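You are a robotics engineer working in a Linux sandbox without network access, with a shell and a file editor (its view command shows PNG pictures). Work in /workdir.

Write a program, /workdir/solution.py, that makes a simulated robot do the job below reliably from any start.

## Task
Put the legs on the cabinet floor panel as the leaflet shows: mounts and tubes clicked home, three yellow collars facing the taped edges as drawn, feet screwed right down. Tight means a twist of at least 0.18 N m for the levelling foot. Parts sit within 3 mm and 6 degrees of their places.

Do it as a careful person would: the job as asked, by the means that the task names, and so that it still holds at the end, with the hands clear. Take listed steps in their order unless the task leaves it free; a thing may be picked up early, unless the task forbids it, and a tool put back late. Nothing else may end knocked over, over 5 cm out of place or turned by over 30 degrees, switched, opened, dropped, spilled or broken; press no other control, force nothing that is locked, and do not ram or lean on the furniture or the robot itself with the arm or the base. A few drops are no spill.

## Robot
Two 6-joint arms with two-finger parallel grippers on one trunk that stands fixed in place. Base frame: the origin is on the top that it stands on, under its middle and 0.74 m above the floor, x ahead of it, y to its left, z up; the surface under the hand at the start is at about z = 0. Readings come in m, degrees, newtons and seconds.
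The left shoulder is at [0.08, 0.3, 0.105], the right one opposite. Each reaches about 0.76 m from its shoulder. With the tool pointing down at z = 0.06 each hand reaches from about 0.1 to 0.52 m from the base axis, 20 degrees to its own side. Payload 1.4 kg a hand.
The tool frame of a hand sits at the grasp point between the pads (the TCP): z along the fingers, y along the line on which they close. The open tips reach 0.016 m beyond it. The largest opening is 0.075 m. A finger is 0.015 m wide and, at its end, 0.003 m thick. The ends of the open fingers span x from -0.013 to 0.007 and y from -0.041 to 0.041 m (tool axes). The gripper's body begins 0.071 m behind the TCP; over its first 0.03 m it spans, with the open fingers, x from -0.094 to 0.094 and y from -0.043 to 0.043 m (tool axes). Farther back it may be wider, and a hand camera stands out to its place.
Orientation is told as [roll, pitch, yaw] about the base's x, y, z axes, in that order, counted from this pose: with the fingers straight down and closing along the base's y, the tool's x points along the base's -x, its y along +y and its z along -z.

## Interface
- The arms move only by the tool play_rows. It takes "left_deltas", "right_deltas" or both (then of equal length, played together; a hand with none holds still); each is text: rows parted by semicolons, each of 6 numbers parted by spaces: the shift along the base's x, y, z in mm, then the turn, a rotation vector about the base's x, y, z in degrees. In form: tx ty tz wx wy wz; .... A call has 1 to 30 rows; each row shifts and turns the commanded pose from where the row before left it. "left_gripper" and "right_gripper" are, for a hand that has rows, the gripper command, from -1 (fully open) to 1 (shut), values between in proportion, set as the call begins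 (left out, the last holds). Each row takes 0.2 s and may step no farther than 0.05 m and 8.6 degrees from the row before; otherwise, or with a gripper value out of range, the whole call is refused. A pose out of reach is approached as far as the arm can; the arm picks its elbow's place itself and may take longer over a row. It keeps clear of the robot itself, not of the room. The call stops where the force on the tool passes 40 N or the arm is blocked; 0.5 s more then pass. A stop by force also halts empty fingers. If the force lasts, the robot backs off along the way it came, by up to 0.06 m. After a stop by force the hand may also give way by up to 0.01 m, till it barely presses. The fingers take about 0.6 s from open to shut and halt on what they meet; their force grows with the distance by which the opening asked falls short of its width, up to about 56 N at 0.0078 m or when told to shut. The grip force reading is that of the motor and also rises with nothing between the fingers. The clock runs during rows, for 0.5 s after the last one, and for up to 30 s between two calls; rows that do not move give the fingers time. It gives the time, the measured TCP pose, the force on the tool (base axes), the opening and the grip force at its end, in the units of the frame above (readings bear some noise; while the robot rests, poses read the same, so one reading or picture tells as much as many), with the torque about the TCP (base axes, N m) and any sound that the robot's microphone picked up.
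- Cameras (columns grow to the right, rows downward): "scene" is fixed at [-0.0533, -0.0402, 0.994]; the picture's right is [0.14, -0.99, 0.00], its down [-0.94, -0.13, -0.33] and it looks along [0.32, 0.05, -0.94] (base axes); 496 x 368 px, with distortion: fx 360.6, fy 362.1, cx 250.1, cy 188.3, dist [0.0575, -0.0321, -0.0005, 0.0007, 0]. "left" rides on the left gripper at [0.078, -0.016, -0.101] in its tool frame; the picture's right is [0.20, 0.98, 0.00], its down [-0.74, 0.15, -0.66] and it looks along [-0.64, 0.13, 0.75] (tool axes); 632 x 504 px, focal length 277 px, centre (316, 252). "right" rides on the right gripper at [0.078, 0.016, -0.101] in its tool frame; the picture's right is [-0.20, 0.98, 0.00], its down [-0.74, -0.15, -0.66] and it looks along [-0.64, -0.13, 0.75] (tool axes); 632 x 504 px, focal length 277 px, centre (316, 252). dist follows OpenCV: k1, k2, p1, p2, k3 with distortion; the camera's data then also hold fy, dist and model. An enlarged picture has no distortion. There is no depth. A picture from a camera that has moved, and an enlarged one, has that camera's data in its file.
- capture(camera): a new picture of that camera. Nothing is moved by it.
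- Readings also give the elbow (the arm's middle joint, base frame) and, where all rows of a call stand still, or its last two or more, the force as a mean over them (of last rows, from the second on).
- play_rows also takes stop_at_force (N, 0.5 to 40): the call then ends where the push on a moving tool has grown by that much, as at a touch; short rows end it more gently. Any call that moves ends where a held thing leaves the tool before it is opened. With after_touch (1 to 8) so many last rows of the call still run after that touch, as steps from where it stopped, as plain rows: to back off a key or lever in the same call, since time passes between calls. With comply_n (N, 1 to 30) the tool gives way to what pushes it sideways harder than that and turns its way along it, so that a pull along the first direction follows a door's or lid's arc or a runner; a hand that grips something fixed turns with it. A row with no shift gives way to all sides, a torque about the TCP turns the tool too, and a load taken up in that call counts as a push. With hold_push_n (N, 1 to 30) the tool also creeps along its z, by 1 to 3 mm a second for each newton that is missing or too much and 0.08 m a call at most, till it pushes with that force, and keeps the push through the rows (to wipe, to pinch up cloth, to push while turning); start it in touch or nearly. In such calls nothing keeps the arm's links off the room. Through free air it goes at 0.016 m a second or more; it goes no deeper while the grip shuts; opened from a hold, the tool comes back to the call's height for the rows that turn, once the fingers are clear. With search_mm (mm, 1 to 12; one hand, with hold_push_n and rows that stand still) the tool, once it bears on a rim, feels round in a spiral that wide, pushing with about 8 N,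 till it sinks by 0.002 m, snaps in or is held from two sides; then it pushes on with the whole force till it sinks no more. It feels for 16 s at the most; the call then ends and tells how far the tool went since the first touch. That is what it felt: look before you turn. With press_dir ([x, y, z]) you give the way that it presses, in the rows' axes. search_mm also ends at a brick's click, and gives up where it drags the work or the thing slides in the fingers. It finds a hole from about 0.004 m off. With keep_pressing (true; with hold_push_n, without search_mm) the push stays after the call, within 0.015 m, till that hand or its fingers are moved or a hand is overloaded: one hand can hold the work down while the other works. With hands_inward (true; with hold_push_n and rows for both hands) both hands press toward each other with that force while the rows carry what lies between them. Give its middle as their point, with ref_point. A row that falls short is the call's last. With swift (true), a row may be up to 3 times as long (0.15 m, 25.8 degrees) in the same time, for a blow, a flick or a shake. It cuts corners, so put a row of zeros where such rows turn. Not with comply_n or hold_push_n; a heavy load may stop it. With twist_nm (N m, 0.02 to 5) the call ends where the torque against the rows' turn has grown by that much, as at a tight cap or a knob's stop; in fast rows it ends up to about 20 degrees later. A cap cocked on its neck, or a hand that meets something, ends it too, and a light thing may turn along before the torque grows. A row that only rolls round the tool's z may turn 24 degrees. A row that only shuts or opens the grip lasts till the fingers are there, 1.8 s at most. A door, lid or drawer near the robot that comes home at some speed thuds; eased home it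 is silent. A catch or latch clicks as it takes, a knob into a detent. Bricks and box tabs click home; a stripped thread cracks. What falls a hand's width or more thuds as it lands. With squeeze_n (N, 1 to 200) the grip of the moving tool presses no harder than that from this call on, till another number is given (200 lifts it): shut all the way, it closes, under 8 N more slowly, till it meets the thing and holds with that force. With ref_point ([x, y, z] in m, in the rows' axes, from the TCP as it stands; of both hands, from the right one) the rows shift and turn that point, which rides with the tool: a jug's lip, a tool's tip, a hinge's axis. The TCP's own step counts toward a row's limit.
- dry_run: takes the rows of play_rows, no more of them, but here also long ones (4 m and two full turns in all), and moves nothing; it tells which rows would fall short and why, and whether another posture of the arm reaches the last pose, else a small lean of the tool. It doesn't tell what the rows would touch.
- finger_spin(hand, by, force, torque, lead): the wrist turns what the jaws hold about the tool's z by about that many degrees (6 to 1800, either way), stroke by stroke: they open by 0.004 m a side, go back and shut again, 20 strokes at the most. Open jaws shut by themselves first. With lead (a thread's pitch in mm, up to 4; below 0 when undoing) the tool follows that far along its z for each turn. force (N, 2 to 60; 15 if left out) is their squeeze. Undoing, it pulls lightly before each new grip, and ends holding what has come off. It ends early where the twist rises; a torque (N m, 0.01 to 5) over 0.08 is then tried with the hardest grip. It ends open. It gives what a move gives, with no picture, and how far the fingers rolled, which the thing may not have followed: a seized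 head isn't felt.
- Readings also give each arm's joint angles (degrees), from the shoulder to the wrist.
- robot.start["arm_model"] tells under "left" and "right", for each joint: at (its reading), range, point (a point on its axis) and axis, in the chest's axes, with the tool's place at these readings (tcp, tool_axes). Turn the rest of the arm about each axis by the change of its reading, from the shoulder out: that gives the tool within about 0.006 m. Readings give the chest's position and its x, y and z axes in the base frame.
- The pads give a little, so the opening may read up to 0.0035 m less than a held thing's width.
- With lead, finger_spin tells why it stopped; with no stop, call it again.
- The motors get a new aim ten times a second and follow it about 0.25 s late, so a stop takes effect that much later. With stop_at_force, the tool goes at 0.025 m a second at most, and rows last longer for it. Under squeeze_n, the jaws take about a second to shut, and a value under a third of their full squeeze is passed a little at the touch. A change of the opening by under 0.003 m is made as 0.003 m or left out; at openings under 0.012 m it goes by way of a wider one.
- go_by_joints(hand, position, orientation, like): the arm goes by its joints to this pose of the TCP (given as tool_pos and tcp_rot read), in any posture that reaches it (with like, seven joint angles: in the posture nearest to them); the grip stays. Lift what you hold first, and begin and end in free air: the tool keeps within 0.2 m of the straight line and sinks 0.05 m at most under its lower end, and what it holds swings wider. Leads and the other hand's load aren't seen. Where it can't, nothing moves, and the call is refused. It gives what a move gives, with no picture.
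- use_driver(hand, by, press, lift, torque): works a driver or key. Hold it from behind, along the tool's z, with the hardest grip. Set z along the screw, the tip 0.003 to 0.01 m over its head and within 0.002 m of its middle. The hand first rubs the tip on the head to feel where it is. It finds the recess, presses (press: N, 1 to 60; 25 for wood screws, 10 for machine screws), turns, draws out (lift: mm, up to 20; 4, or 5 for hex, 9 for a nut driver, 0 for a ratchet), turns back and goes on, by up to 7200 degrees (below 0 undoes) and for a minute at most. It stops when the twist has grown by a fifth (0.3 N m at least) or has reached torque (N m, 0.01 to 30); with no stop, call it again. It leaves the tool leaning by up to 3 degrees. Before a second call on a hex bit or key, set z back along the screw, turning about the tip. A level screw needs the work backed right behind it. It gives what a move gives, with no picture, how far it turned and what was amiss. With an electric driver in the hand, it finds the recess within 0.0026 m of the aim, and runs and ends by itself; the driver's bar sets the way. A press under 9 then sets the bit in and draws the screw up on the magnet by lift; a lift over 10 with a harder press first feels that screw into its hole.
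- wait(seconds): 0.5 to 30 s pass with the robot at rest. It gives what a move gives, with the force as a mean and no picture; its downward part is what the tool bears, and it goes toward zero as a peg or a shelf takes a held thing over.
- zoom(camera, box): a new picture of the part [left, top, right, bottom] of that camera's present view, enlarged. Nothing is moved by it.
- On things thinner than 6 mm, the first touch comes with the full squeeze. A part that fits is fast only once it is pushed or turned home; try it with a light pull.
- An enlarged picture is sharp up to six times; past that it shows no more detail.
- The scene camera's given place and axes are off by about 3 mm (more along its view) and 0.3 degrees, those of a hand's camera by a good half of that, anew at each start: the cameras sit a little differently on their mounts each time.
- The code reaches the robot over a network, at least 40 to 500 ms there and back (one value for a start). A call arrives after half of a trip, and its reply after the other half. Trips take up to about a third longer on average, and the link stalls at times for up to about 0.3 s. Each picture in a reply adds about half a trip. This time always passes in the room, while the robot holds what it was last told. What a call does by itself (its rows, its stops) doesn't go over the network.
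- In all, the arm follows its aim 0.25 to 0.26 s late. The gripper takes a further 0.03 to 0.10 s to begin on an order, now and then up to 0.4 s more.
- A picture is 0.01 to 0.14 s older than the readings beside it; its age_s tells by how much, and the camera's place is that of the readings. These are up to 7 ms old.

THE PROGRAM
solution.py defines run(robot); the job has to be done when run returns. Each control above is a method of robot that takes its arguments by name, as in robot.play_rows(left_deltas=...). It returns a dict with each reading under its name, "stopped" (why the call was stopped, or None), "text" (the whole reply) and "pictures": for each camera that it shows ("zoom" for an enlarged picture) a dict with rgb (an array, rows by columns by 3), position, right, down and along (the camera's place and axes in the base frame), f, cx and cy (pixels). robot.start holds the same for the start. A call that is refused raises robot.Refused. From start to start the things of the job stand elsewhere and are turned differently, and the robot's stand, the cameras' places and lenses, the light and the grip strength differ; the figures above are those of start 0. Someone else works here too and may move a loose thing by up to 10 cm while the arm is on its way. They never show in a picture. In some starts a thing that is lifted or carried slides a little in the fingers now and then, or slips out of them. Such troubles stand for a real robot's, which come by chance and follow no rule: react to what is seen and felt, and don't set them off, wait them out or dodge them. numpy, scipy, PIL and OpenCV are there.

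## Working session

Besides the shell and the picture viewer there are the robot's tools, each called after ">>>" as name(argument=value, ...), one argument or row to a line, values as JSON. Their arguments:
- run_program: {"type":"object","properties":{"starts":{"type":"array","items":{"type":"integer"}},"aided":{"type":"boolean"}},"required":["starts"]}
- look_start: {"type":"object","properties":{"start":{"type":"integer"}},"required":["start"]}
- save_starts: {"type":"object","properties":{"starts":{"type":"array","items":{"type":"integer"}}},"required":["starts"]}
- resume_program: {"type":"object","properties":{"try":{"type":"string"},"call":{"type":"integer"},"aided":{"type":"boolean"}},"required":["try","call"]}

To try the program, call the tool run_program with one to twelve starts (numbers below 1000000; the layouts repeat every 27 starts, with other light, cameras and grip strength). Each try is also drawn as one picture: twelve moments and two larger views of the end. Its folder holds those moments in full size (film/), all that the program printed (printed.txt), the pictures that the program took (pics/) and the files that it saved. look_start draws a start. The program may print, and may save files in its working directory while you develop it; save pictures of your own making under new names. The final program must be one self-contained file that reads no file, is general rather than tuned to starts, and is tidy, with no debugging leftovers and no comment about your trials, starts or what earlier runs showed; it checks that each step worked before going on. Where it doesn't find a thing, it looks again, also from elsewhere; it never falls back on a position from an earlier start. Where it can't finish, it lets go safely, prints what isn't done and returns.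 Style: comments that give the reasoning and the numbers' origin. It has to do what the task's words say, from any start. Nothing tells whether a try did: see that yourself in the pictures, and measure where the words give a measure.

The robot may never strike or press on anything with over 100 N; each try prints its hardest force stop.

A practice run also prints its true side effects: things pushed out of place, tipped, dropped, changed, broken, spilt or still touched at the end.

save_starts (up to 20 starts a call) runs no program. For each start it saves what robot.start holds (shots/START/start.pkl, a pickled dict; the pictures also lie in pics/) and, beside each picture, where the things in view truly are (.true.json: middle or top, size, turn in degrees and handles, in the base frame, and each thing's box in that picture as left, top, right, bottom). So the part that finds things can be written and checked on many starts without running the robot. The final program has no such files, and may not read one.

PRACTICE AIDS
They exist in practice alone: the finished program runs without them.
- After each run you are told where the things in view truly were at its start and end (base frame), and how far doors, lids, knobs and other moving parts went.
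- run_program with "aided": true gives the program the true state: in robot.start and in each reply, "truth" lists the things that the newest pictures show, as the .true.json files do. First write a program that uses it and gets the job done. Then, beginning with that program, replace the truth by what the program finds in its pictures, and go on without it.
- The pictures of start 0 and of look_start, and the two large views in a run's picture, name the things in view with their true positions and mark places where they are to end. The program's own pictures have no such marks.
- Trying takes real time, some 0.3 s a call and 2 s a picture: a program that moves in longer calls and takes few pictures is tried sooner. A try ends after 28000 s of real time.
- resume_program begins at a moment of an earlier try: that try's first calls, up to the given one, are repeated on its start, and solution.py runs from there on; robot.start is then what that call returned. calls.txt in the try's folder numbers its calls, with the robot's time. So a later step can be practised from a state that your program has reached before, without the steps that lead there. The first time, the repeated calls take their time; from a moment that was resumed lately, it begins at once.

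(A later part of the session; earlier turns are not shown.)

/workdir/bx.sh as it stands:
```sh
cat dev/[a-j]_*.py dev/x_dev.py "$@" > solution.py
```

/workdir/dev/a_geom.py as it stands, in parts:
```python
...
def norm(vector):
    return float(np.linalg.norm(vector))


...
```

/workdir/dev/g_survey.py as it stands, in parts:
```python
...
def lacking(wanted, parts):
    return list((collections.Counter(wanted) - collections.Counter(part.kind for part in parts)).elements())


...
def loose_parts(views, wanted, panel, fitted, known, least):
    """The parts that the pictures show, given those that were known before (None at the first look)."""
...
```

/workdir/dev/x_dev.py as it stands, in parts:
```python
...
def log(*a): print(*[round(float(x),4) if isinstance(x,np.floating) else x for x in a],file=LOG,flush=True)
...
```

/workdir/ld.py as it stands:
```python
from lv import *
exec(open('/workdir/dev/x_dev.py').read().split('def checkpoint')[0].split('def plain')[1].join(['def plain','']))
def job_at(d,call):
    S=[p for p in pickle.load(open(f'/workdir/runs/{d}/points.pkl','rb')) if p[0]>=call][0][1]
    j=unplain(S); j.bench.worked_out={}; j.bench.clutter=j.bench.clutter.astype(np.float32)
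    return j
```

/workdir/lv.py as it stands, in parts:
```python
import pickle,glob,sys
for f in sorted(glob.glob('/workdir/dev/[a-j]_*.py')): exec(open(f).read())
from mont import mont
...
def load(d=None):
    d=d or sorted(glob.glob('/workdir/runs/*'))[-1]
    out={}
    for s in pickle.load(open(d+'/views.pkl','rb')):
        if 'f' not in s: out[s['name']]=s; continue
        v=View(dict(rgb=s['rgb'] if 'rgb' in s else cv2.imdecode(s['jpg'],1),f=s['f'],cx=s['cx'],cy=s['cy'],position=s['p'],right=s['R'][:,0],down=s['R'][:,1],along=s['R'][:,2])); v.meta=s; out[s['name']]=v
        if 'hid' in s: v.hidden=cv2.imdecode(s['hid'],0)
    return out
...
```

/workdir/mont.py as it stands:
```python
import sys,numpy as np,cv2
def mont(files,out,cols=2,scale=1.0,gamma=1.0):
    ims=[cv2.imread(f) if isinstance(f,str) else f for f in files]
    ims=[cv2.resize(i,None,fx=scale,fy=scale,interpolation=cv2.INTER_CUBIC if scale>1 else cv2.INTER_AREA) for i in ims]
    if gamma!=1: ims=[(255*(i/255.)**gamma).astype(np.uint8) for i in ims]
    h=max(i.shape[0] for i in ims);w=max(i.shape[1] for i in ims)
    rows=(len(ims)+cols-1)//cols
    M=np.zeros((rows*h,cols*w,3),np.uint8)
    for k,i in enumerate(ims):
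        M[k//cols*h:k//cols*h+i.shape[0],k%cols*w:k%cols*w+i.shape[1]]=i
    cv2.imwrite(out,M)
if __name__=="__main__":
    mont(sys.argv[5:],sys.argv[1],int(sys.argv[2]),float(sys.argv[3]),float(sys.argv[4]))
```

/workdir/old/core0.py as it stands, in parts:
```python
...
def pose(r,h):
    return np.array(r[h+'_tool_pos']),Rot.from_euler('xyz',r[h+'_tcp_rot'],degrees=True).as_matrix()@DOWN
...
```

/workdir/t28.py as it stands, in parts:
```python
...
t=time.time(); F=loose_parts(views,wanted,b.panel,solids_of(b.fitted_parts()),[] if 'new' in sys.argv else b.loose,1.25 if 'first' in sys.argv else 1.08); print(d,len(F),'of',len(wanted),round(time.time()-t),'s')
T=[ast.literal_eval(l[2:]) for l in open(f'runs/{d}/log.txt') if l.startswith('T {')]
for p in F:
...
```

```bash
cd /workdir && cat > t41.py <<'EOF'
import time,ast
from ld import *
for d in sys.argv[1:]:
    d=d.split('/')[-1]; V=load('runs/'+d); tags=sorted({int(n.split('s')[0]) for n in V if 'survey' in n})
    logged=[ast.literal_eval(l[l.index('['):]) for l in open(f'runs/{d}/log.txt') if l.startswith('survey')]
    L=next(l for l in logged if len(l)==15)
    j=job_at(d,tags[0]); b=j.bench
    views=[v for n,v in V.items() if n.startswith(f'{tags[0]}survey')]
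    wanted=['mount']*4+['tube']*4+['collar']*3+['foot']*4
    t=time.time(); F=loose_parts(views,wanted,b.panel,[],None,1.25)
    errs=[min(norm(1000*p.pose.p-q[1:4]) for q in L if q[0]==p.kind[0]) for p in F]
    print(d,len(F),'of',len(wanted),len(logged[0]),len(views),round(time.time()-t),'s',np.max(errs,0).round(1),lacking(wanted,F),flush=True)
EOF
(python3 t41.py $(ls -d runs/046_* | head -6) > /tmp/a1.txt 2>&1 &) ; python3 t41.py $(ls -d runs/046_* | tail -6); sleep 5; cat /tmp/a1.txt; for d in 047_start18 047_start2 047_start3 047_start5 047_start7 047_start9; do python3 t28.py $d; done
```

```text
046_start19 15 of 15 15 30 6 s 3.5 []
046_start3 15 of 15 15 30 6 s 2.1 []
046_start4 15 of 15 15 30 6 s 1.8 []
046_start6 15 of 15 15 30 6 s 1.8 []
046_start7 15 of 15 15 30 6 s 2.4 []
046_start9 14 of 15 13 48 9 s 1.3 ['foot']
046_start10 15 of 15 15 30 5 s 1.9 []
046_start11 15 of 15 15 30 6 s 1.7 []
046_start15 15 of 15 15 30 5 s 2.3 []
046_start16 15 of 15 15 30 5 s 2.2 []
046_start17 15 of 15 15 30 6 s 1.2 []
046_start18 15 of 15 15 30 6 s 1.1 []
047_start2 15 of 15 25 s
foot (180, 0) [ 318.82 -183.66   18.91] -8 180 | None
mount (180, 0) [314.71 346.55  22.  ] -80 168 | None
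mount (180, 0) [250.24 362.43  17.85] 30 180 | None
collar (90, -86) [436.75 317.59  21.35] -169 91 | None
tube (87, 0) [506.36 -27.84  18.94] 80 88 | None
tube (87, 0) [449.04 -29.03  21.38] 54 88 | None
missed []
047_start3 15 of 15 31 s
mount (106, 0) [252.11 264.42  25.39] -118 106 | ('leg mount', [0.253, 0.266, 0.027], 106)
tube (87, 0) [ 442.53 -129.87   25.76] 51 78 | ('leg tube', [0.441, -0.128, 0.027], 79)
collar (90, 180) [459.81 360.9   31.98] 109 89 | ('plinth collar', [0.46, 0.363, 0.024], 90)
missed []
047_start5 14 of 15 30 s
foot (61, 0) [ 219.4  -152.31   17.74] 51 61 | ('levelling foot', [0.216, -0.151, 0.02], 61)
foot (61, 0) [ 300.46 -154.51   19.51] -61 61 | ('levelling foot', [0.297, -0.154, 0.02], 61)
mount (0, 0) [483.75 -18.86  16.17] 0 0 | ('leg tube', [0.455, -0.032, 0.021], 87)
tube (87, 0) [386.2  -67.55  21.07] 92 85 | ('leg tube', [0.383, -0.067, 0.021], 87)
collar (90, -86) [423.47 457.68  23.47] 39 88 | ('plinth collar', [0.412, 0.46, 0.021], 90)
missed [(' tube', [0.455, -0.032], 87), ('mount', [0.216, 0.434], 0)]
047_start9 13 of 15 23 s
collar (0, 0) [465.68 182.82  30.28] -121 0 | ('plinth collar', [0.469, 0.186, 0.02], 165)
collar (90, 180) [416.53 346.9   31.  ] 118 89 | ('plinth collar', [0.416, 0.345, 0.024], 90)
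tube (87, 0) [ 433.21 -215.44   21.02] -54 94 | ('leg tube', [0.431, -0.217, 0.021], 95)
missed [(' tube', [0.48, -0.237], 90), (' tube', [0.548, -0.241], 87)]Traceback (most recent call last):
  File "/workdir/t28.py", line 5, in <module>
    j=job_at(d,int(tag)-75 if int(tag)>150 else 0); b=j.bench
  File "/workdir/ld.py", line 4, in job_at
    S=[p for p in pickle.load(open(f'/workdir/runs/{d}/points.pkl','rb')) if p[0]>=call][0][1]
                              ~~~~^^^^^^^^^^^^^^^^^^^^^^^^^^^^^^^^^^^^^^
FileNotFoundError: [Errno 2] No such file or directory: '/workdir/runs/047_start18/points.pkl'
Traceback (most recent call last):
  File "/workdir/t28.py", line 5, in <module>
    j=job_at(d,int(tag)-75 if int(tag)>150 else 0); b=j.bench
  File "/workdir/ld.py", line 4, in job_at
    S=[p for p in pickle.load(open(f'/workdir/runs/{d}/points.pkl','rb')) if p[0]>=call][0][1]
                              ~~~~^^^^^^^^^^^^^^^^^^^^^^^^^^^^^^^^^^^^^^
FileNotFoundError: [Errno 2] No such file or directory: '/workdir/runs/047_start7/points.pkl'
```

```bash
cd /workdir && sed -i "s#glob.glob('/workdir/dev/\[a-j\]_\*.py')#glob.glob(os.environ.get('DEV','/workdir/dev')+'/[a-j]_*.py')#; s/^import pickle,glob,sys/import pickle,glob,sys,os/" lv.py && head -3 lv.py; (DEV=old/dev_1740 python3 t28.py 047_start5 > /tmp/a1.txt &); DEV=old/dev_1740 python3 t28.py 047_start9; sleep 12; cat /tmp/a1.txt
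```

```text
import pickle,glob,sys,os
for f in sorted(glob.glob(os.environ.get('DEV','/workdir/dev')+'/[a-j]_*.py')): exec(open(f).read())
from mont import mont
047_start9 13 of 15 24 s
collar (0, 0) [465.6  183.1   30.27] -121 0 | ('plinth collar', [0.469, 0.186, 0.02], 165)
collar (90, 180) [416.97 346.88  31.14] 118 88 | ('plinth collar', [0.416, 0.345, 0.024], 90)
tube (87, 0) [ 433.11 -215.5    21.28] -54 95 | ('leg tube', [0.431, -0.217, 0.021], 95)
missed [(' tube', [0.48, -0.237], 90), (' tube', [0.548, -0.241], 87)]
047_start5 14 of 15 32 s
foot (61, 0) [ 219.37 -152.35   17.81] 51 61 | ('levelling foot', [0.216, -0.151, 0.02], 61)
foot (61, 0) [ 300.49 -154.55   19.44] -61 60 | ('levelling foot', [0.297, -0.154, 0.02], 61)
mount (0, 0) [483.68 -18.93  16.28] 0 0 | ('leg tube', [0.455, -0.032, 0.021], 87)
tube (87, 0) [386.2  -67.54  21.11] 92 85 | ('leg tube', [0.383, -0.067, 0.021], 87)
collar (90, 86) [416.93 451.87  22.48] -142 92 | ('plinth collar', [0.412, 0.46, 0.021], 90)
missed [(' tube', [0.455, -0.032], 87), ('mount', [0.216, 0.434], 0)]
```

```bash
cd /workdir && sh bx.sh && python3 -c "import solution"
```

```text
(no output)
```

>>> run_program(
  starts=[27,28,29,32,35,39,40,41,30,46,36,34],
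  aided=false,
)

```text
start 27: the program ran to its end; ended at 1895 s after 1103 calls; force stops 0; side effects: none; picture: runs/053_start27/film.png
truly, at the start (base frame, m): cabinet floor panel middle [0.29, 0.059, 0.009], turned -91.0 degrees; plinth collar middle [0.395, 0.244, 0.012], turned -62.0 degrees; plinth collar middle [0.449, 0.342, 0.012], turned -95.0 degrees; plinth collar middle [0.487, 0.123, 0.012], turned -31.0 degrees; leg mount middle [0.197, 0.241, 0.018], turned -85.0 degrees; leg tube middle [0.374, -0.122, 0.052], turned -87.0 degrees; levelling foot middle [0.104, -0.063, 0.021], turned -75.0 degrees; leg mount middle [0.163, 0.356, 0.018], turned -104.0 degrees; leg tube middle [0.382, -0.211, 0.052], turned -77.0 degrees; levelling foot middle [0.182, -0.191, 0.021], turned -87.0 degrees; leg mount middle [0.292, 0.246, 0.018], turned -81.0 degrees; leg tube middle [0.502, -0.155, 0.052], turned -104.0 degrees; levelling foot middle [0.278, -0.144, 0.021], turned -61.0 degrees; leg mount middle [0.286, 0.344, 0.018], turned -104.0 degrees; leg tube middle [0.485, -0.247, 0.052], turned -69.0 degrees; levelling foot middle [0.297, -0.257, 0.021], turned -83.0 degrees
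truly, at the end (base frame, m): cabinet floor panel middle [0.29, 0.059, 0.009], turned -91.0 degrees; plinth collar middle [0.195, -0.032, 0.096], turned -91.0 degrees; plinth collar middle [0.198, 0.153, 0.096], turned -91.0 degrees; plinth collar middle [0.378, -0.042, 0.096], turned 0.0 degrees; leg mount middle [0.377, -0.034, 0.027], turned 180.0 degrees; leg tube middle [0.38, 0.15, 0.074], turned -52.0 degrees; levelling foot middle [0.204, 0.152, 0.121], turned 6.0 degrees; leg mount middle [0.204, 0.152, 0.027], turned -91.0 degrees; leg tube middle [0.201, -0.032, 0.074], turned -36.0 degrees; levelling foot middle [0.201, -0.032, 0.121], turned -47.0 degrees; leg mount middle [0.38, 0.15, 0.027], turned -91.0 degrees; leg tube middle [0.204, 0.152, 0.074], turned -54.0 degrees; levelling foot middle [0.38, 0.15, 0.121], turned 12.0 degrees; leg mount middle [0.201, -0.032, 0.027], turned 179.0 degrees; leg tube middle [0.377, -0.034, 0.074], turned -36.0 degrees; levelling foot middle [0.377, -0.034, 0.121], turned 13.0 degrees
Done: four legs are clicked home, with their collars and tight feet.

start 28: the program ran to its end; ended at 1980 s after 1092 calls; force stops 0; side effects: none; picture: runs/053_start28/film.png
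truly, at the start (base frame, m): cabinet floor panel middle [0.345, 0.148, 0.009], turned -87.0 degrees; plinth collar middle [0.406, 0.336, 0.012], turned -71.0 degrees; plinth collar middle [0.404, 0.423, 0.012], turned -111.0 degrees; plinth collar middle [0.478, 0.378, 0.012], turned -4.0 degrees; leg tube middle [0.388, -0.037, 0.052], turned -99.0 degrees; levelling foot middle [0.144, 0.007, 0.021], turned -105.0 degrees; leg mount middle [0.151, 0.44, 0.018], turned -114.0 degrees; leg tube middle [0.389, -0.166, 0.052], turned -85.0 degrees; levelling foot middle [0.123, -0.114, 0.021], turned -95.0 degrees; leg mount middle [0.271, 0.346, 0.018], turned -59.0 degrees; leg tube middle [0.451, -0.032, 0.052], turned -96.0 degrees; levelling foot middle [0.299, -0.044, 0.021], turned -104.0 degrees; leg mount middle [0.248, 0.456, 0.018], turned -83.0 degrees; leg tube middle [0.591, -0.072, 0.052], turned -56.0 degrees; levelling foot middle [0.213, -0.079, 0.021], turned -60.0 degrees; black hob breaker middle [0.345, -0.314, 0.037], turned -90.0 degrees
truly, at the end (base frame, m): cabinet floor panel middle [0.345, 0.148, 0.009], turned -87.0 degrees; plinth collar middle [0.256, 0.052, 0.096], turned -87.0 degrees; plinth collar middle [0.247, 0.236, 0.096], turned -89.0 degrees; plinth collar middle [0.438, 0.054, 0.096], turned 3.0 degrees; leg mount middle [0.262, 0.052, 0.027], turned -177.0 degrees; leg tube middle [0.253, 0.236, 0.074], turned -99.0 degrees; levelling foot middle [0.262, 0.052, 0.121], turned -74.0 degrees; leg mount middle [0.253, 0.236, 0.027], turned -88.0 degrees; leg tube middle [0.262, 0.052, 0.074], turned -39.0 degrees; levelling foot middle [0.253, 0.236, 0.121], turned -27.0 degrees; leg mount middle [0.429, 0.244, 0.027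], turned -87.0 degrees; leg tube middle [0.429, 0.244, 0.074], turned -67.0 degrees; levelling foot middle [0.438, 0.061, 0.121], turned -75.0 degrees; leg mount middle [0.438, 0.061, 0.027], turned -177.0 degrees; leg tube middle [0.438, 0.061, 0.074], turned -90.0 degrees; levelling foot middle [0.429, 0.244, 0.121], turned 3.0 degrees
Looking again: a foot isn't where it was.
Done: four legs are clicked home, with their collars and tight feet.

start 29: the program ran to its end; ended at 1832 s after 1041 calls; force stops 0; side effects: none; picture: runs/053_start29/film.png
truly, at the start (base frame, m): cabinet floor panel middle [0.313, 0.137, 0.009], turned -85.0 degrees; plinth collar middle [0.38, 0.326, 0.012], turned -85.0 degrees; plinth collar middle [0.446, 0.436, 0.012], turned -106.0 degrees; plinth collar middle [0.469, 0.329, 0.012], turned 12.0 degrees; leg mount middle [0.183, 0.347, 0.018], turned -62.0 degrees; leg tube middle [0.378, -0.046, 0.052], turned -93.0 degrees; levelling foot middle [0.189, -0.058, 0.021], turned -99.0 degrees; leg mount middle [0.167, 0.442, 0.018], turned -120.0 degrees; leg tube middle [0.381, -0.109, 0.052], turned -101.0 degrees; levelling foot middle [0.089, -0.098, 0.021], turned -60.0 degrees; leg mount middle [0.293, 0.349, 0.018], turned -93.0 degrees; leg tube middle [0.471, -0.049, 0.052], turned -119.0 degrees; levelling foot middle [0.289, -0.061, 0.021], turned -89.0 degrees; leg mount middle [0.305, 0.437, 0.018], turned -73.0 degrees; leg tube middle [0.549, -0.047, 0.052], turned -52.0 degrees; levelling foot middle [0.25, -0.162, 0.021], turned -111.0 degrees
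truly, at the end (base frame, m): cabinet floor panel middle [0.313, 0.135, 0.009], turned -85.0 degrees; plinth collar middle [0.212, 0.219, 0.096], turned -85.0 degrees; plinth collar middle [0.229, 0.036, 0.096], turned -85.0 degrees; plinth collar middle [0.41, 0.043, 0.096], turned 4.0 degrees; leg mount middle [0.235, 0.036, 0.027], turned -175.0 degrees; leg tube middle [0.219, 0.219, 0.074], turned -47.0 degrees; levelling foot middle [0.219, 0.219, 0.121], turned -53.0 degrees; leg mount middle [0.219, 0.219, 0.027], turned -85.0 degrees; leg tube middle [0.394, 0.235, 0.074], turned -66.0 degrees; levelling foot middle [0.394, 0.235, 0.121], turned 9.0 degrees; leg mount middle [0.394, 0.235, 0.027], turned -85.0 degrees; leg tube middle [0.41, 0.052, 0.074], turned -108.0 degrees; levelling foot middle [0.235, 0.036, 0.121], turned -62.0 degrees; leg mount middle [0.41, 0.052, 0.027], turned -85.0 degrees; leg tube middle [0.235, 0.036, 0.074], turned -42.0 degrees; levelling foot middle [0.41, 0.052, 0.121], turned -78.0 degrees
Done: four legs are clicked home, with their collars and tight feet.

start 32: the program ran to its end; ended at 51 s after 41 calls; force stops 0; side effects: none; picture: runs/053_start32/film.png
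truly, at the start (base frame, m): cabinet floor panel middle [0.328, 0.134, 0.009], turned -87.0 degrees; plinth collar middle [0.396, 0.338, 0.012], turned -83.0 degrees; plinth collar middle [0.404, 0.451, 0.012], turned -116.0 degrees; plinth collar middle [0.486, 0.338, 0.012], turned -31.0 degrees; leg mount middle [0.179, 0.347, 0.018], turned -104.0 degrees; leg tube middle [0.389, -0.049, 0.052], turned -94.0 degrees; levelling foot middle [0.13, -0.02, 0.021], turned -111.0 degrees; leg mount middle [0.229, 0.444, 0.018], turned -99.0 degrees; leg tube middle [0.389, -0.128, 0.052], turned -87.0 degrees; levelling foot middle [0.209, -0.168, 0.021], turned -94.0 degrees; leg mount middle [0.287, 0.355, 0.018], turned -100.0 degrees; leg tube middle [0.459, -0.062, 0.052], turned -90.0 degrees; levelling foot middle [0.291, -0.055, 0.021], turned -86.0 degrees; leg mount middle [0.321, 0.448, 0.018], turned -88.0 degrees; leg tube middle [0.454, -0.126, 0.052], turned -102.0 degrees; levelling foot middle [0.288, -0.137, 0.021], turned -83.0 degrees
truly, at the end (base frame, m): cabinet floor panel middle [0.328, 0.134, 0.009], turned -87.0 degrees; plinth collar middle [0.404, 0.451, 0.012], turned -116.0 degrees; plinth collar middle [0.486, 0.338, 0.012], turned -31.0 degrees; leg mount middle [0.179, 0.347, 0.018], turned -104.0 degrees; leg tube middle [0.389, -0.049, 0.052], turned -94.0 degrees; levelling foot middle [0.13, -0.02, 0.021], turned -111.0 degrees; leg mount middle [0.229, 0.444, 0.018], turned -99.0 degrees; leg tube middle [0.389, -0.128, 0.052], turned -87.0 degrees; levelling foot middle [0.209, -0.168, 0.021], turned -94.0 degrees; leg mount middle [0.287, 0.355, 0.018], turned -100.0 degrees; leg tube middle [0.459, -0.062, 0.052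], turned -90.0 degrees; levelling foot middle [0.291, -0.055, 0.021], turned -86.0 degrees; leg mount middle [0.321, 0.448, 0.018], turned -88.0 degrees; leg tube middle [0.454, -0.126, 0.052], turned -102.0 degrees; levelling foot middle [0.288, -0.137, 0.021], turned -83.0 degrees; blanking module middle [0.23, -0.314, 0.033], turned -90.0 degrees
Looking again: the panel isn't to be seen.
Looking again: the panel isn't to be seen.
Looking again: the panel isn't to be seen.
Looking again: the left camera doesn't make out the holes.
Looking again: a pose is out of reach.
Looking again: a pose is out of reach.
Looking again: a pose is out of reach.
Looking again: a pose is out of reach.
Looking again: a pose is out of reach.
Not done: a collar isn't fitted; a foot isn't fitted; a mount isn't fitted; a tube isn't fitted.

start 35: the program ran to its end; ended at 1739 s after 1012 calls; force stops 0; side effects: none; picture: runs/053_start35/film.png
truly, at the start (base frame, m): cabinet floor panel middle [0.327, 0.034, 0.009], turned -89.0 degrees; plinth collar middle [0.415, 0.211, 0.012], turned -79.0 degrees; plinth collar middle [0.465, 0.332, 0.012], turned -122.0 degrees; plinth collar middle [0.51, 0.152, 0.012], turned 21.0 degrees; leg mount middle [0.164, 0.232, 0.018], turned -81.0 degrees; leg tube middle [0.401, -0.143, 0.052], turned -85.0 degrees; levelling foot middle [0.135, -0.083, 0.021], turned -61.0 degrees; leg mount middle [0.186, 0.344, 0.018], turned -96.0 degrees; leg tube middle [0.398, -0.253, 0.052], turned -101.0 degrees; levelling foot middle [0.228, -0.161, 0.021], turned -94.0 degrees; leg mount middle [0.318, 0.238, 0.018], turned -97.0 degrees; leg tube middle [0.483, -0.152, 0.052], turned -99.0 degrees; levelling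 foot middle [0.336, -0.154, 0.021], turned -89.0 degrees; leg mount middle [0.309, 0.339, 0.018], turned -94.0 degrees; leg tube middle [0.509, -0.24, 0.052], turned -86.0 degrees; levelling foot middle [0.253, -0.259, 0.021], turned -108.0 degrees
truly, at the end (base frame, m): cabinet floor panel middle [0.326, 0.034, 0.009], turned -90.0 degrees; plinth collar middle [0.233, 0.125, 0.096], turned -90.0 degrees; plinth collar middle [0.233, -0.059, 0.096], turned -90.0 degrees; plinth collar middle [0.417, -0.064, 0.096], turned 1.0 degrees; leg mount middle [0.415, 0.127, 0.027], turned -90.0 degrees; leg tube middle [0.415, 0.127, 0.074], turned -39.0 degrees; levelling foot middle [0.239, 0.126, 0.121], turned 20.0 degrees; leg mount middle [0.239, 0.126, 0.027], turned -180.0 degrees; leg tube middle [0.24, -0.058, 0.074], turned -63.0 degrees; levelling foot middle [0.415, 0.127, 0.121], turned -74.0 degrees; leg mount middle [0.24, -0.058, 0.027], turned -179.0 degrees; leg tube middle [0.239, 0.126, 0.074], turned -53.0 degrees; levelling foot middle [0.416, -0.057, 0.121], turned -94.0 degrees; leg mount middle [0.416, -0.057, 0.027], turned -179.0 degrees; leg tube middle [0.416, -0.057, 0.074], turned -61.0 degrees; levelling foot middle [0.24, -0.058, 0.121], turned -103.0 degrees
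Done: four legs are clicked home, with their collars and tight feet.

start 39: the program ran to its end; ended at 1955 s after 1082 calls; force stops 0; side effects: none; picture: runs/053_start39/film.png
truly, at the start (base frame, m): cabinet floor panel middle [0.302, 0.138, 0.009], turned -92.0 degrees; plinth collar middle [0.489, 0.236, 0.012], turned -93.0 degrees; plinth collar middle [0.392, 0.32, 0.012], turned -124.0 degrees; plinth collar middle [0.431, 0.429, 0.012], turned 32.0 degrees; leg tube middle [0.37, -0.047, 0.052], turned -93.0 degrees; levelling foot middle [0.217, -0.046, 0.021], turned -95.0 degrees; leg mount middle [0.153, 0.447, 0.018], turned -119.0 degrees; leg tube middle [0.377, -0.149, 0.052], turned -106.0 degrees; levelling foot middle [0.166, -0.126, 0.021], turned -78.0 degrees; leg mount middle [0.297, 0.35, 0.018], turned -112.0 degrees; leg tube middle [0.494, -0.058, 0.052], turned -104.0 degrees; levelling foot middle [0.295, -0.046, 0.021], turned -97.0 degrees; leg mount middle [0.32, 0.453, 0.018], turned -100.0 degrees; leg tube middle [0.478, -0.169, 0.052], turned -72.0 degrees; levelling foot middle [0.282, -0.148, 0.021], turned -65.0 degrees; black hob breaker middle [0.345, -0.314, 0.037], turned -90.0 degrees
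truly, at the end (base frame, m): cabinet floor panel middle [0.302, 0.138, 0.009], turned -92.0 degrees; plinth collar middle [0.205, 0.049, 0.096], turned -91.0 degrees; plinth collar middle [0.21, 0.233, 0.096], turned -92.0 degrees; plinth collar middle [0.388, 0.037, 0.096], turned -1.0 degrees; leg mount middle [0.393, 0.227, 0.027], turned 178.0 degrees; leg tube middle [0.218, 0.233, 0.074], turned -63.0 degrees; levelling foot middle [0.212, 0.049, 0.121], turned -119.0 degrees; leg mount middle [0.218, 0.233, 0.027], turned -92.0 degrees; leg tube middle [0.388, 0.043, 0.074], turned -83.0 degrees; levelling foot middle [0.393, 0.227, 0.121], turned -15.0 degrees; leg mount middle [0.212, 0.049, 0.027], turned 178.0 degrees; leg tube middle [0.393, 0.227, 0.074], turned -83.0 degrees; levelling foot middle [0.218, 0.233, 0.121], turned -98.0 degrees; leg mount middle [0.388, 0.043, 0.027], turned 88.0 degrees; leg tube middle [0.212, 0.049, 0.074], turned -20.0 degrees; levelling foot middle [0.388, 0.043, 0.121], turned -44.0 degrees
Looking again: a mount isn't where it was.
Done: four legs are clicked home, with their collars and tight feet.

start 40: the program ran to its end; ended at 1230 s after 676 calls; force stops 0; side effects: none; picture: runs/053_start40/film.png
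truly, at the start (base frame, m): cabinet floor panel middle [0.282, 0.062, 0.009], turned -90.0 degrees; plinth collar middle [0.469, 0.144, 0.012], turned -69.0 degrees; plinth collar middle [0.462, 0.335, 0.012], turned -71.0 degrees; plinth collar middle [0.56, 0.249, 0.012], turned 16.0 degrees; leg mount middle [0.094, 0.154, 0.018], turned -75.0 degrees; leg tube middle [0.381, -0.147, 0.052], turned -71.0 degrees; levelling foot middle [0.138, -0.14, 0.021], turned -78.0 degrees; leg mount middle [0.155, 0.301, 0.018], turned -87.0 degrees; leg tube middle [0.39, -0.258, 0.052], turned -92.0 degrees; levelling foot middle [0.228, -0.228, 0.021], turned -59.0 degrees; leg mount middle [0.3, 0.251, 0.018], turned -91.0 degrees; leg tube middle [0.459, -0.143, 0.052], turned -62.0 degrees; levelling foot middle [0.308, -0.134, 0.021], turned -87.0 degrees; leg mount middle [0.261, 0.346, 0.018], turned -101.0 degrees; leg tube middle [0.498, -0.215, 0.052], turned -74.0 degrees; levelling foot middle [0.311, -0.241, 0.021], turned -86.0 degrees
truly, at the end (base frame, m): cabinet floor panel middle [0.282, 0.062, 0.009], turned -90.0 degrees; plinth collar middle [0.188, 0.153, 0.096], turned -91.0 degrees; plinth collar middle [0.188, -0.031, 0.096], turned -90.0 degrees; plinth collar middle [0.371, -0.037, 0.096], turned 1.0 degrees; leg mount middle [0.195, -0.031, 0.027], turned -90.0 degrees; leg tube middle [0.37, 0.154, 0.074], turned 27.0 degrees; levelling foot middle [0.138, -0.14, 0.021], turned -78.0 degrees; leg mount middle [0.194, 0.153, 0.027], turned -90.0 degrees; leg tube middle [0.195, -0.031, 0.074], turned -41.0 degrees; levelling foot middle [0.228, -0.228, 0.021], turned -59.0 degrees; leg mount middle [0.371, -0.03, 0.027], turned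 -90.0 degrees; leg tube middle [0.194, 0.153, 0.074], turned -18.0 degrees; levelling foot middle [0.308, -0.134, 0.021], turned -87.0 degrees; leg mount middle [0.37, 0.154, 0.027], turned -90.0 degrees; leg tube middle [0.371, -0.03, 0.074], turned -47.0 degrees; levelling foot middle [0.275, -0.284, 0.021], turned -98.0 degrees
Looking again: stopped in row 6 (left hand): the held thing left the tool; the commanded pose is now the measured one.
Looking again: there is no clear way.
Looking again: there is no clear way.
Looking again: there is no clear way.
Looking again: there is no clear way.
Looking again: there is no clear way.
Not done: a collar isn't checked; a foot isn't fitted.

start 41: the program did not end by itself; ended at 188 s after 103 calls; force stops 0; side effects: none; picture: runs/053_start41/film.png
truly, at the start (base frame, m): cabinet floor panel middle [0.356, 0.054, 0.009], turned -93.0 degrees; plinth collar middle [0.419, 0.237, 0.012], turned -57.0 degrees; plinth collar middle [0.4, 0.355, 0.012], turned -84.0 degrees; plinth collar middle [0.497, 0.241, 0.012], turned -1.0 degrees; leg mount middle [0.151, 0.188, 0.018], turned -73.0 degrees; leg tube middle [0.372, -0.145, 0.052], turned -89.0 degrees; levelling foot middle [0.092, -0.094, 0.021], turned -71.0 degrees; leg mount middle [0.165, 0.286, 0.018], turned -80.0 degrees; leg tube middle [0.382, -0.24, 0.052], turned -98.0 degrees; levelling foot middle [0.201, -0.225, 0.021], turned -55.0 degrees; leg mount middle [0.263, 0.247, 0.018], turned -82.0 degrees; leg tube middle [0.432, -0.129, 0.052], turned -96.0 degrees; levelling foot middle [0.306, -0.147, 0.021], turned -95.0 degrees; leg mount middle [0.312, 0.352, 0.018], turned -78.0 degrees; leg tube middle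 [0.465, -0.246, 0.052], turned -67.0 degrees; levelling foot middle [0.306, -0.237, 0.021], turned -98.0 degrees
truly, at the end (base frame, m): cabinet floor panel middle [0.356, 0.054, 0.009], turned -93.0 degrees; plinth collar middle [0.419, 0.237, 0.012], turned -57.0 degrees; plinth collar middle [0.4, 0.355, 0.012], turned -84.0 degrees; plinth collar middle [0.497, 0.241, 0.012], turned -1.0 degrees; leg mount middle [0.151, 0.188, 0.018], turned -73.0 degrees; leg tube middle [0.372, -0.145, 0.052], turned -89.0 degrees; levelling foot middle [0.092, -0.094, 0.021], turned -71.0 degrees; leg mount middle [0.165, 0.286, 0.018], turned -80.0 degrees; leg tube middle [0.382, -0.24, 0.052], turned -98.0 degrees; levelling foot middle [0.201, -0.225, 0.021], turned -55.0 degrees; leg mount middle [0.263, 0.247, 0.018], turned -82.0 degrees; leg tube middle [0.432, -0.129, 0.052], turned -96.0 degrees; levelling foot middle [0.306, -0.147, 0.021], turned -95.0 degrees; leg mount middle [0.312, 0.352, 0.018], turned -78.0 degrees; leg tube middle [0.465, -0.246, 0.052], turned -67.0 degrees; levelling foot middle [0.306, -0.237, 0.021], turned -98.0 degrees

start 30: the program ran to its end; ended at 2460 s after 1147 calls; force stops 0; side effects: none; picture: runs/053_start30/film.png
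truly, at the start (base frame, m): cabinet floor panel middle [0.35, 0.036, 0.009], turned -88.0 degrees; plinth collar middle [0.412, 0.243, 0.012], turned -76.0 degrees; plinth collar middle [0.437, 0.351, 0.012], turned -120.0 degrees; plinth collar middle [0.492, 0.231, 0.012], turned 3.0 degrees; leg mount middle [0.123, 0.195, 0.018], turned -97.0 degrees; leg tube middle [0.383, -0.159, 0.052], turned -81.0 degrees; levelling foot middle [0.122, -0.12, 0.021], turned -70.0 degrees; leg mount middle [0.21, 0.281, 0.018], turned -106.0 degrees; leg tube middle [0.393, -0.256, 0.052], turned -94.0 degrees; levelling foot middle [0.206, -0.229, 0.021], turned -105.0 degrees; leg mount middle [0.311, 0.243, 0.018], turned -82.0 degrees; leg tube middle [0.469, -0.145, 0.052], turned -106.0 degrees; levelling foot middle [0.306, -0.164, 0.021], turned -90.0 degrees; leg mount middle [0.319, 0.326, 0.018], turned -83.0 degrees; leg tube middle [0.497, -0.229, 0.052], turned -75.0 degrees; levelling foot middle [0.305, -0.257, 0.021], turned -87.0 degrees
truly, at the end (base frame, m): cabinet floor panel middle [0.351, 0.036, 0.009], turned -88.0 degrees; plinth collar middle [0.255, 0.125, 0.096], turned -88.0 degrees; plinth collar middle [0.261, -0.059, 0.096], turned -88.0 degrees; plinth collar middle [0.443, -0.06, 0.096], turned 2.0 degrees; leg mount middle [0.443, -0.053, 0.027], turned -88.0 degrees; leg tube middle [0.436, 0.131, 0.074], turned -76.0 degrees; levelling foot middle [0.26, 0.125, 0.121], turned -21.0 degrees; leg mount middle [0.26, 0.125, 0.027], turned -178.0 degrees; leg tube middle [0.267, -0.059, 0.074], turned -55.0 degrees; levelling foot middle [0.267, -0.059, 0.121], turned -53.0 degrees; leg mount middle [0.436, 0.131, 0.027], turned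 -88.0 degrees; leg tube middle [0.443, -0.053, 0.074], turned -95.0 degrees; levelling foot middle [0.436, 0.131, 0.121], turned -97.0 degrees; leg mount middle [0.267, -0.059, 0.027], turned -177.0 degrees; leg tube middle [0.26, 0.125, 0.074], turned -17.0 degrees; levelling foot middle [0.443, -0.053, 0.121], turned -4.0 degrees
Looking again: a pose is out of reach.
Done: four legs are clicked home, with their collars and tight feet.

start 46: the program ran to its end; ended at 1895 s after 1082 calls; force stops 0; side effects: none; picture: runs/053_start46/film.png
truly, at the start (base frame, m): cabinet floor panel middle [0.3, 0.049, 0.009], turned -87.0 degrees; plinth collar middle [0.369, 0.248, 0.012], turned -89.0 degrees; plinth collar middle [0.392, 0.332, 0.012], turned -106.0 degrees; plinth collar middle [0.464, 0.283, 0.012], turned 1.0 degrees; leg mount middle [0.108, 0.158, 0.018], turned -69.0 degrees; leg tube middle [0.366, -0.133, 0.052], turned -89.0 degrees; levelling foot middle [0.192, -0.147, 0.021], turned -56.0 degrees; leg mount middle [0.227, 0.32, 0.018], turned -72.0 degrees; leg tube middle [0.403, -0.213, 0.052], turned -95.0 degrees; levelling foot middle [0.109, -0.165, 0.021], turned -95.0 degrees; leg mount middle [0.287, 0.237, 0.018], turned -91.0 degrees; leg tube middle [0.495, -0.086, 0.052], turned -102.0 degrees; levelling foot middle [0.286, -0.157, 0.021], turned -99.0 degrees; leg mount middle [0.313, 0.349, 0.018], turned -85.0 degrees; leg tube middle [0.495, -0.175, 0.052], turned -66.0 degrees; levelling foot middle [0.293, -0.257, 0.021], turned -70.0 degrees
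truly, at the end (base frame, m): cabinet floor panel middle [0.3, 0.049, 0.009], turned -87.0 degrees; plinth collar middle [0.211, -0.047, 0.096], turned -87.0 degrees; plinth collar middle [0.203, 0.136, 0.096], turned -88.0 degrees; plinth collar middle [0.393, -0.049, 0.096], turned 1.0 degrees; leg mount middle [0.209, 0.137, 0.027], turned -87.0 degrees; leg tube middle [0.385, 0.144, 0.074], turned -50.0 degrees; levelling foot middle [0.209, 0.137, 0.121], turned -35.0 degrees; leg mount middle [0.385, 0.144, 0.027], turned -88.0 degrees; leg tube middle [0.217, -0.047, 0.074], turned -47.0 degrees; levelling foot middle [0.393, -0.039, 0.121], turned -106.0 degrees; leg mount middle [0.217, -0.047, 0.027], turned -177.0 degrees; leg tube middle [0.209, 0.137, 0.074], turned -33.0 degrees; levelling foot middle [0.385, 0.144, 0.121], turned -89.0 degrees; leg mount middle [0.393, -0.039, 0.027], turned -178.0 degrees; leg tube middle [0.393, -0.039, 0.074], turned -38.0 degrees; levelling foot middle [0.217, -0.047, 0.121], turned -72.0 degrees
Looking again: the right hand is held up 7 mm short.
Done: four legs are clicked home, with their collars and tight feet.

start 36: the program ran to its end; ended at 2757 s after 1262 calls; force stops 0; side effects: none; picture: runs/053_start36/film.png
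truly, at the start (base frame, m): cabinet floor panel middle [0.365, 0.04, 0.009], turned -85.0 degrees; plinth collar middle [0.424, 0.236, 0.012], turned -78.0 degrees; plinth collar middle [0.468, 0.324, 0.012], turned -104.0 degrees; plinth collar middle [0.49, 0.253, 0.012], turned 0.0 degrees; leg mount middle [0.127, 0.145, 0.018], turned -105.0 degrees; leg tube middle [0.385, -0.159, 0.052], turned -89.0 degrees; levelling foot middle [0.126, -0.141, 0.021], turned -94.0 degrees; leg mount middle [0.208, 0.307, 0.018], turned -127.0 degrees; leg tube middle [0.394, -0.246, 0.052], turned -102.0 degrees; levelling foot middle [0.171, -0.234, 0.021], turned -74.0 degrees; leg mount middle [0.329, 0.243, 0.018], turned -88.0 degrees; leg tube middle [0.465, -0.144, 0.052], turned -86.0 degrees; levelling foot middle [0.302, -0.147, 0.021], turned -90.0 degrees; leg mount middle [0.306, 0.35, 0.018], turned -94.0 degrees; leg tube middle [0.486, -0.219, 0.052], turned -69.0 degrees; levelling foot middle [0.284, -0.231, 0.021], turned -91.0 degrees
truly, at the end (base frame, m): cabinet floor panel middle [0.364, 0.04, 0.009], turned -85.0 degrees; plinth collar middle [0.278, -0.06, 0.096], turned -85.0 degrees; plinth collar middle [0.264, 0.125, 0.096], turned -85.0 degrees; plinth collar middle [0.461, -0.051, 0.096], turned 4.0 degrees; leg mount middle [0.461, -0.044, 0.027], turned -175.0 degrees; leg tube middle [0.461, -0.044, 0.074], turned -79.0 degrees; levelling foot middle [0.27, 0.125, 0.121], turned -19.0 degrees; leg mount middle [0.446, 0.139, 0.027], turned -176.0 degrees; leg tube middle [0.285, -0.058, 0.074], turned -65.0 degrees; levelling foot middle [0.285, -0.058, 0.121], turned -23.0 degrees; leg mount middle [0.27, 0.125, 0.027], turned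 -85.0 degrees; leg tube middle [0.446, 0.139, 0.074], turned 0.0 degrees; levelling foot middle [0.446, 0.139, 0.121], turned -103.0 degrees; leg mount middle [0.285, -0.058, 0.027], turned 95.0 degrees; leg tube middle [0.27, 0.125, 0.074], turned -15.0 degrees; levelling foot middle [0.461, -0.044, 0.121], turned -59.0 degrees
Looking again: a collar isn't where it was.
Looking again: the left hand is held up 5 mm short.
Done: four legs are clicked home, with their collars and tight feet.

start 34: the program ran to its end; ended at 1824 s after 1022 calls; force stops 0; side effects: none; picture: runs/053_start34/film.png
truly, at the start (base frame, m): cabinet floor panel middle [0.292, 0.152, 0.009], turned -88.0 degrees; plinth collar middle [0.374, 0.333, 0.012], turned -89.0 degrees; plinth collar middle [0.458, 0.426, 0.012], turned -86.0 degrees; plinth collar middle [0.499, 0.355, 0.012], turned 23.0 degrees; leg mount middle [0.202, 0.34, 0.018], turned -72.0 degrees; leg tube middle [0.476, 0.053, 0.052], turned -86.0 degrees; levelling foot middle [0.104, 0.009, 0.021], turned -88.0 degrees; leg mount middle [0.177, 0.439, 0.018], turned -94.0 degrees; leg tube middle [0.396, -0.117, 0.052], turned -86.0 degrees; levelling foot middle [0.106, -0.088, 0.021], turned -67.0 degrees; leg mount middle [0.3, 0.335, 0.018], turned -95.0 degrees; leg tube middle [0.474, -0.032, 0.052], turned -71.0 degrees; levelling foot middle [0.252, -0.048, 0.021], turned -98.0 degrees; leg mount middle [0.277, 0.449, 0.018], turned -87.0 degrees; leg tube middle [0.485, -0.147, 0.052], turned -101.0 degrees; levelling foot middle [0.307, -0.155, 0.021], turned -95.0 degrees
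truly, at the end (base frame, m): cabinet floor panel middle [0.292, 0.152, 0.009], turned -88.0 degrees; plinth collar middle [0.201, 0.057, 0.096], turned -88.0 degrees; plinth collar middle [0.196, 0.241, 0.096], turned -90.0 degrees; plinth collar middle [0.384, 0.057, 0.096], turned 2.0 degrees; leg mount middle [0.208, 0.057, 0.027], turned -179.0 degrees; leg tube middle [0.202, 0.241, 0.074], turned -65.0 degrees; levelling foot middle [0.208, 0.057, 0.121], turned -67.0 degrees; leg mount middle [0.378, 0.247, 0.027], turned -179.0 degrees; leg tube middle [0.208, 0.057, 0.074], turned -44.0 degrees; levelling foot middle [0.378, 0.247, 0.121], turned 14.0 degrees; leg mount middle [0.202, 0.241, 0.027], turned -88.0 degrees; leg tube middle [0.378, 0.247, 0.074], turned -58.0 degrees; levelling foot middle [0.202, 0.241, 0.121], turned -76.0 degrees; leg mount middle [0.384, 0.063, 0.027], turned -178.0 degrees; leg tube middle [0.384, 0.063, 0.074], turned -77.0 degrees; levelling foot middle [0.384, 0.063, 0.121], turned -76.0 degrees
Done: four legs are clicked home, with their collars and tight feet.
```

```bash
cd /workdir; ls runs/053_start41 runs/053_start32; echo; tail -5 runs/053_start41/log.txt | cut -c1-300; cat runs/053_start41/printed.txt | tail; tail -3 runs/053_start41/calls.txt | cut -c1-300; echo; cat runs/053_start32/log.txt | cut -c1-200; echo; tail -32 runs/053_start40/log.txt | cut -c1-250
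```

```text
runs/053_start32:
calls.txt
film
film.png
log.txt
pics
points.pkl
printed.txt
solution.py
views.pkl

runs/053_start41:
calls.txt
film
film.png
log.txt
pics
points.pkl
printed.txt
solution.py

      rival tube (0, 0) [ 292.88 -150.73   -0.57] -1 0.37 0.24 0.6
      rival foot (0, 0) [ 298.06 -234.67   -0.46] 0 0.54 0.82 0.39
      rival mount (0, 0) [ 302.89 -232.29   -0.  ] 15 0.5 0.41 0.51
      rival tube (0, 0) [ 289.38 -236.15    0.04] -3 0.4 0.28 0.43
survey 15 15 0.412 [('c', 415, 244, 0), ('c', 489, 251, -1), ('c', 398, 359, 0), ('m', 154, 289, -2), ('m', 302, 356, -2), ('m', 253, 251, -2), ('m', 141, 191, -1), ('f', 82, -93, 0), ('t', 363, -143, -1), ('t', 374, -238, 0), ('t', 422, -126, 1), ('t', 456, -243, 0), ('f', 192, -223, 0), ('f', 297,
101 167.9 s play_rows
102 168.1 s capture
103 188.0 s play_rows

@ 0 cpu 0 real 0
TROUBLE the panel isn't to be seen
@ 9 cpu 1 real 15
TROUBLE the panel isn't to be seen
@ 14 cpu 1 real 27
TROUBLE the panel isn't to be seen
@ 19 cpu 1 real 37
TROUBLE the left camera doesn't make out the holes
@ 37 cpu 2 real 91
TROUBLE a pose is out of reach
@ 37 cpu 2 real 91
TROUBLE a pose is out of reach
@ 37 cpu 2 real 91
TROUBLE a pose is out of reach
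@ 37 cpu 2 real 91
TROUBLE a pose is out of reach
@ 37 cpu 2 real 91
TROUBLE a pose is out of reach
end 41 cpu 2 real 100

   panel again [282.07  56.72  18.  ] 0.5 0.8
      rival mount (0, 0) [ 144.71 -149.32    0.45] 7 0.71 0.27 0.75
      rival foot (0, 0) [ 137.48 -146.69   -0.63] 2 0.66 0.97 0.6
      rival tube (0, 0) [ 142.78 -138.48    0.44] 0 0.62 0.2 0.79
      rival mount (0, 0) [ 312.74 -134.79    0.43] 39 0.72 0.37 0.64
      rival foot (0, 0) [ 307.33 -139.14   -0.3 ] 1 0.59 0.98 0.5
      rival tube (0, 0) [ 306.14 -138.58    0.05] -3 0.58 0.24 0.54
      rival mount (0, 0) [ 233.46 -231.68   -0.16] 62 0.66 0.34 0.78
      rival tube (0, 0) [ 221.15 -232.69    0.07] 1 0.56 0.19 0.65
      rival foot (0, 0) [ 227.6  -234.38    0.28] -3 0.55 0.9 0.56
      rival mount (0, 0) [ 284.05 -292.55    0.14] 22 0.61 0.37 0.72
      rival foot (0, 0) [ 275.06 -289.71   -0.34] 0 0.53 0.86 0.53
      rival tube (0, 0) [ 269.06 -283.23   -0.07] 0 0.47 0.24 0.66
survey 4 4 0.404 [('f', 137, -147, -1), ('f', 307, -139, -1), ('f', 228, -234, 0), ('f', 275, -290, 0)]
TROUBLE there is no clear way
@ 643 cpu 118 real 2417
   panel again [282.07  56.72  18.  ] 0.5 0.8
      rival mount (0, 0) [ 144.96 -149.53    0.25] 7 0.7 0.28 0.75
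      rival foot (0, 0) [ 137.19 -146.47   -0.44] 0 0.66 0.96 0.59
      rival tube (0, 0) [ 127.95 -139.63   -0.17] -1 0.62 0.18 0.72
      rival mount (0, 0) [ 312.84 -135.24    0.38] 40 0.72 0.4 0.64
      rival foot (0, 0) [ 307.53 -139.26   -0.44] -1 0.59 0.98 0.49
      rival tube (0, 0) [ 306.55 -139.72   -0.03] 2 0.59 0.22 0.53
      rival mount (0, 0) [ 233.75 -231.75   -0.16] 61 0.66 0.34 0.78
      rival tube (0, 0) [ 221.88 -232.52    0.06] 1 0.57 0.19 0.64
      rival foot (0, 0) [ 227.93 -234.5     0.25] 0 0.56 0.88 0.56
      rival mount (0, 0) [ 284.1  -292.23    0.2 ] 23 0.61 0.36 0.72
      rival foot (0, 0) [ 274.99 -289.63   -0.08] 2 0.53 0.83 0.53
      rival tube (0, 0) [ 271.71 -278.43    0.21] -1 0.47 0.2 0.66
survey 4 4 0.404 [('f', 137, -146, -1), ('f', 308, -139, -1), ('f', 228, -234, 0), ('f', 275, -290, 0)]
TROUBLE there is no clear way
end 676 cpu 123 real 2515
```

```bash
cd /workdir && cat dev/c_holes.py; ls runs/053_start32/pics
```

```text
# The panel's frame lies in the middle of its top face; -x points to the FRONT tape and -y to
# the END tape. Sizes are measured in hand-camera pictures.
PANEL_TOP = 0.018
LEG_PLACES = np.array([[0.088, -0.092, 0], [0.088, 0.092, 0], [-0.088, -0.092, 0], [-0.088, 0.092, 0]])
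PEG_PLACES = 0.016 * np.array([[1, 1, 0], [-1, 1, 0], [-1, -1, 0], [1, -1, 0]])
HOLES = (LEG_PLACES[:, None] + PEG_PLACES).reshape(-1, 3)
HOLE_RADIUS = 0.004
TAPES = np.array([point for along in np.linspace(-0.04, 0.04, 17) for point in ([-0.115, along, 0], [along, -0.115, 0])])


def dark_spots(view):
    """Middles (pixels) of the dark spots that have a hole's size if they lie on the panel."""
    grey = cv2.cvtColor(view.rgb, cv2.COLOR_RGB2GRAY).astype(np.float32)
    widest = int(2.6 * HOLE_RADIUS * view.f / (view.pose.p[2] - PANEL_TOP)) + 5
    paper = cv2.morphologyEx(cv2.GaussianBlur(grey, (0, 0), 1.0), cv2.MORPH_CLOSE, np.ones((widest | 1,) * 2))
    dark = (grey < 0.72 * paper) & (paper > 60)
    _, _, stats, middles = cv2.connectedComponentsWithStats(dark.astype(np.uint8))
    stats, middles = stats[1:], middles[1:]
    rays = view.rays(middles)
    depth = (view.pose.p[2] - PANEL_TOP) / np.maximum(-rays[:, 2], 1e-3)
    area = np.pi * (HOLE_RADIUS * view.f / depth) ** 2 * np.maximum(-rays[:, 2], 1e-3)
    good = (stats[:, 4] > 0.5 * area) & (stats[:, 4] < 1.7 * area + 8) & (stats[:, 4] > 6)
    good &= (stats[:, 4] > 0.5 * stats[:, 2] * stats[:, 3]) & view.inside(middles, stats[:, 2:4].max(1)[:, None] / 2 + 1)
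    return middles[good]


def vote_for_panel(view, panel, reach, turns):
    """The panel's pose that puts most holes on dark spots, up to reach (m) from the given one."""
    ground, best = view.on_plane(dark_spots(view), PANEL_TOP), (4.0, None)
    # Each pairing of a spot with a hole proposes a shift; the right one suits many other pairs.
    for turn in turns:
        turned = panel.turned_about(panel.p, about_z(turn))
        shifts = (ground[:, None] - turned(HOLES)).reshape(-1, 3)
        shifts = shifts[np.linalg.norm(shifts, axis=1) < reach]
        if len(shifts):
            votes = np.exp(-((shifts[:, None] - shifts) ** 2).sum(2) / 0.007 ** 2).sum(1)
            if votes.max() > best[0]:
                best = (votes.max(), turned.shifted(shifts[votes.argmax()]))
    return best[1]


def match_holes(view, panel, reach):
    """The camera's pose from the panel's holes, which lie up to reach (m) from where expected.

    Returns the pose and the matrix that weighs a twist from it, or None."""
    spots, holes = dark_spots(view), panel(HOLES)
    seen = vote_for_panel(view, panel, reach, range(-12, 13, 2))
    if seen is None:
        return None
    pose, loose = panel * seen.inv() * view.pose, np.r_[[1 / 0.02] * 3, [1 / 0.06] * 3]
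    for tolerance in (0.014, 0.012, 0.008, 0.004, 0.002, 0.001):
        gaps = np.linalg.norm(view.project(holes, pose)[:, None] - spots, axis=2)
        hit = gaps.min(1) < tolerance * view.f / np.linalg.norm(holes - pose.p, axis=1)
        if hit.sum() < 7:
            return None
        targets, start = spots[gaps.argmin(1)[hit]], pose
        fit = least_squares(lambda x: np.r_[(view.project(holes[hit], start.nudged(x)) - targets).ravel(), 0.1 * loose * x],
                            np.zeros(6), loss="soft_l1")
        pose = start.nudged(fit.x)
    if np.sqrt(np.mean(fit.fun[:-6] ** 2)) > 0.4 or hit.reshape(4, 4).any(1).sum() < 3:
        return None
    # Spots are found to 0.15 px; what the arm's model can't explain is 0.35 mm and 0.08 degrees.
    covariance = np.linalg.inv(fit.jac.T @ fit.jac) * 0.15 ** 2 + np.diag([0.00035] * 3 + [0.0014] * 3) ** 2
    return pose, np.linalg.cholesky(np.linalg.inv(covariance)).T


def panel_in(view, guess):
    """The panel's pose anywhere within 0.25 m of the guess; the yellow tapes tell its sides."""
    panel = vote_for_panel(view, guess, 0.25, range(-90, 90, 2))
    if panel is None:
        return None
    # The holes look the same after half a turn, and nearly so after a quarter.
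    turned = [panel.turned_about(panel.p, about_z(turn)) for turn in (0, 90, 180, 270)]
    yellow = [sample(shade(view, "yellow"), view.project(pose(TAPES))[None]).mean() for pose in turned]
    return turned[int(np.argmax(yellow))]
000_left.json
000_left.png
000_right.json
000_right.png
000_scene.json
000_scene.png
006_zoom.json
006_zoom.png
007_zoom.json
007_zoom.png
008_zoom.json
008_zoom.png
009_zoom.json
009_zoom.png
010_zoom.json
010_zoom.png
011_zoom.json
011_zoom.png
012_zoom.json
012_zoom.png
014_zoom.json
014_zoom.png
015_zoom.json
015_zoom.png
016_zoom.json
016_zoom.png
017_zoom.json
017_zoom.png
018_zoom.json
018_zoom.png
019_zoom.json
019_zoom.png
020_zoom.json
020_zoom.png
021_zoom.json
021_zoom.png
022_zoom.json
022_zoom.png
023_zoom.json
023_zoom.png
026_left.json
026_left.png
028_left.json
028_left.png
031_left.json
031_left.png
033_left.json
033_left.png
036_left.json
036_left.png
038_left.json
038_left.png
041_left.json
041_left.png
043_left.json
043_left.png
```

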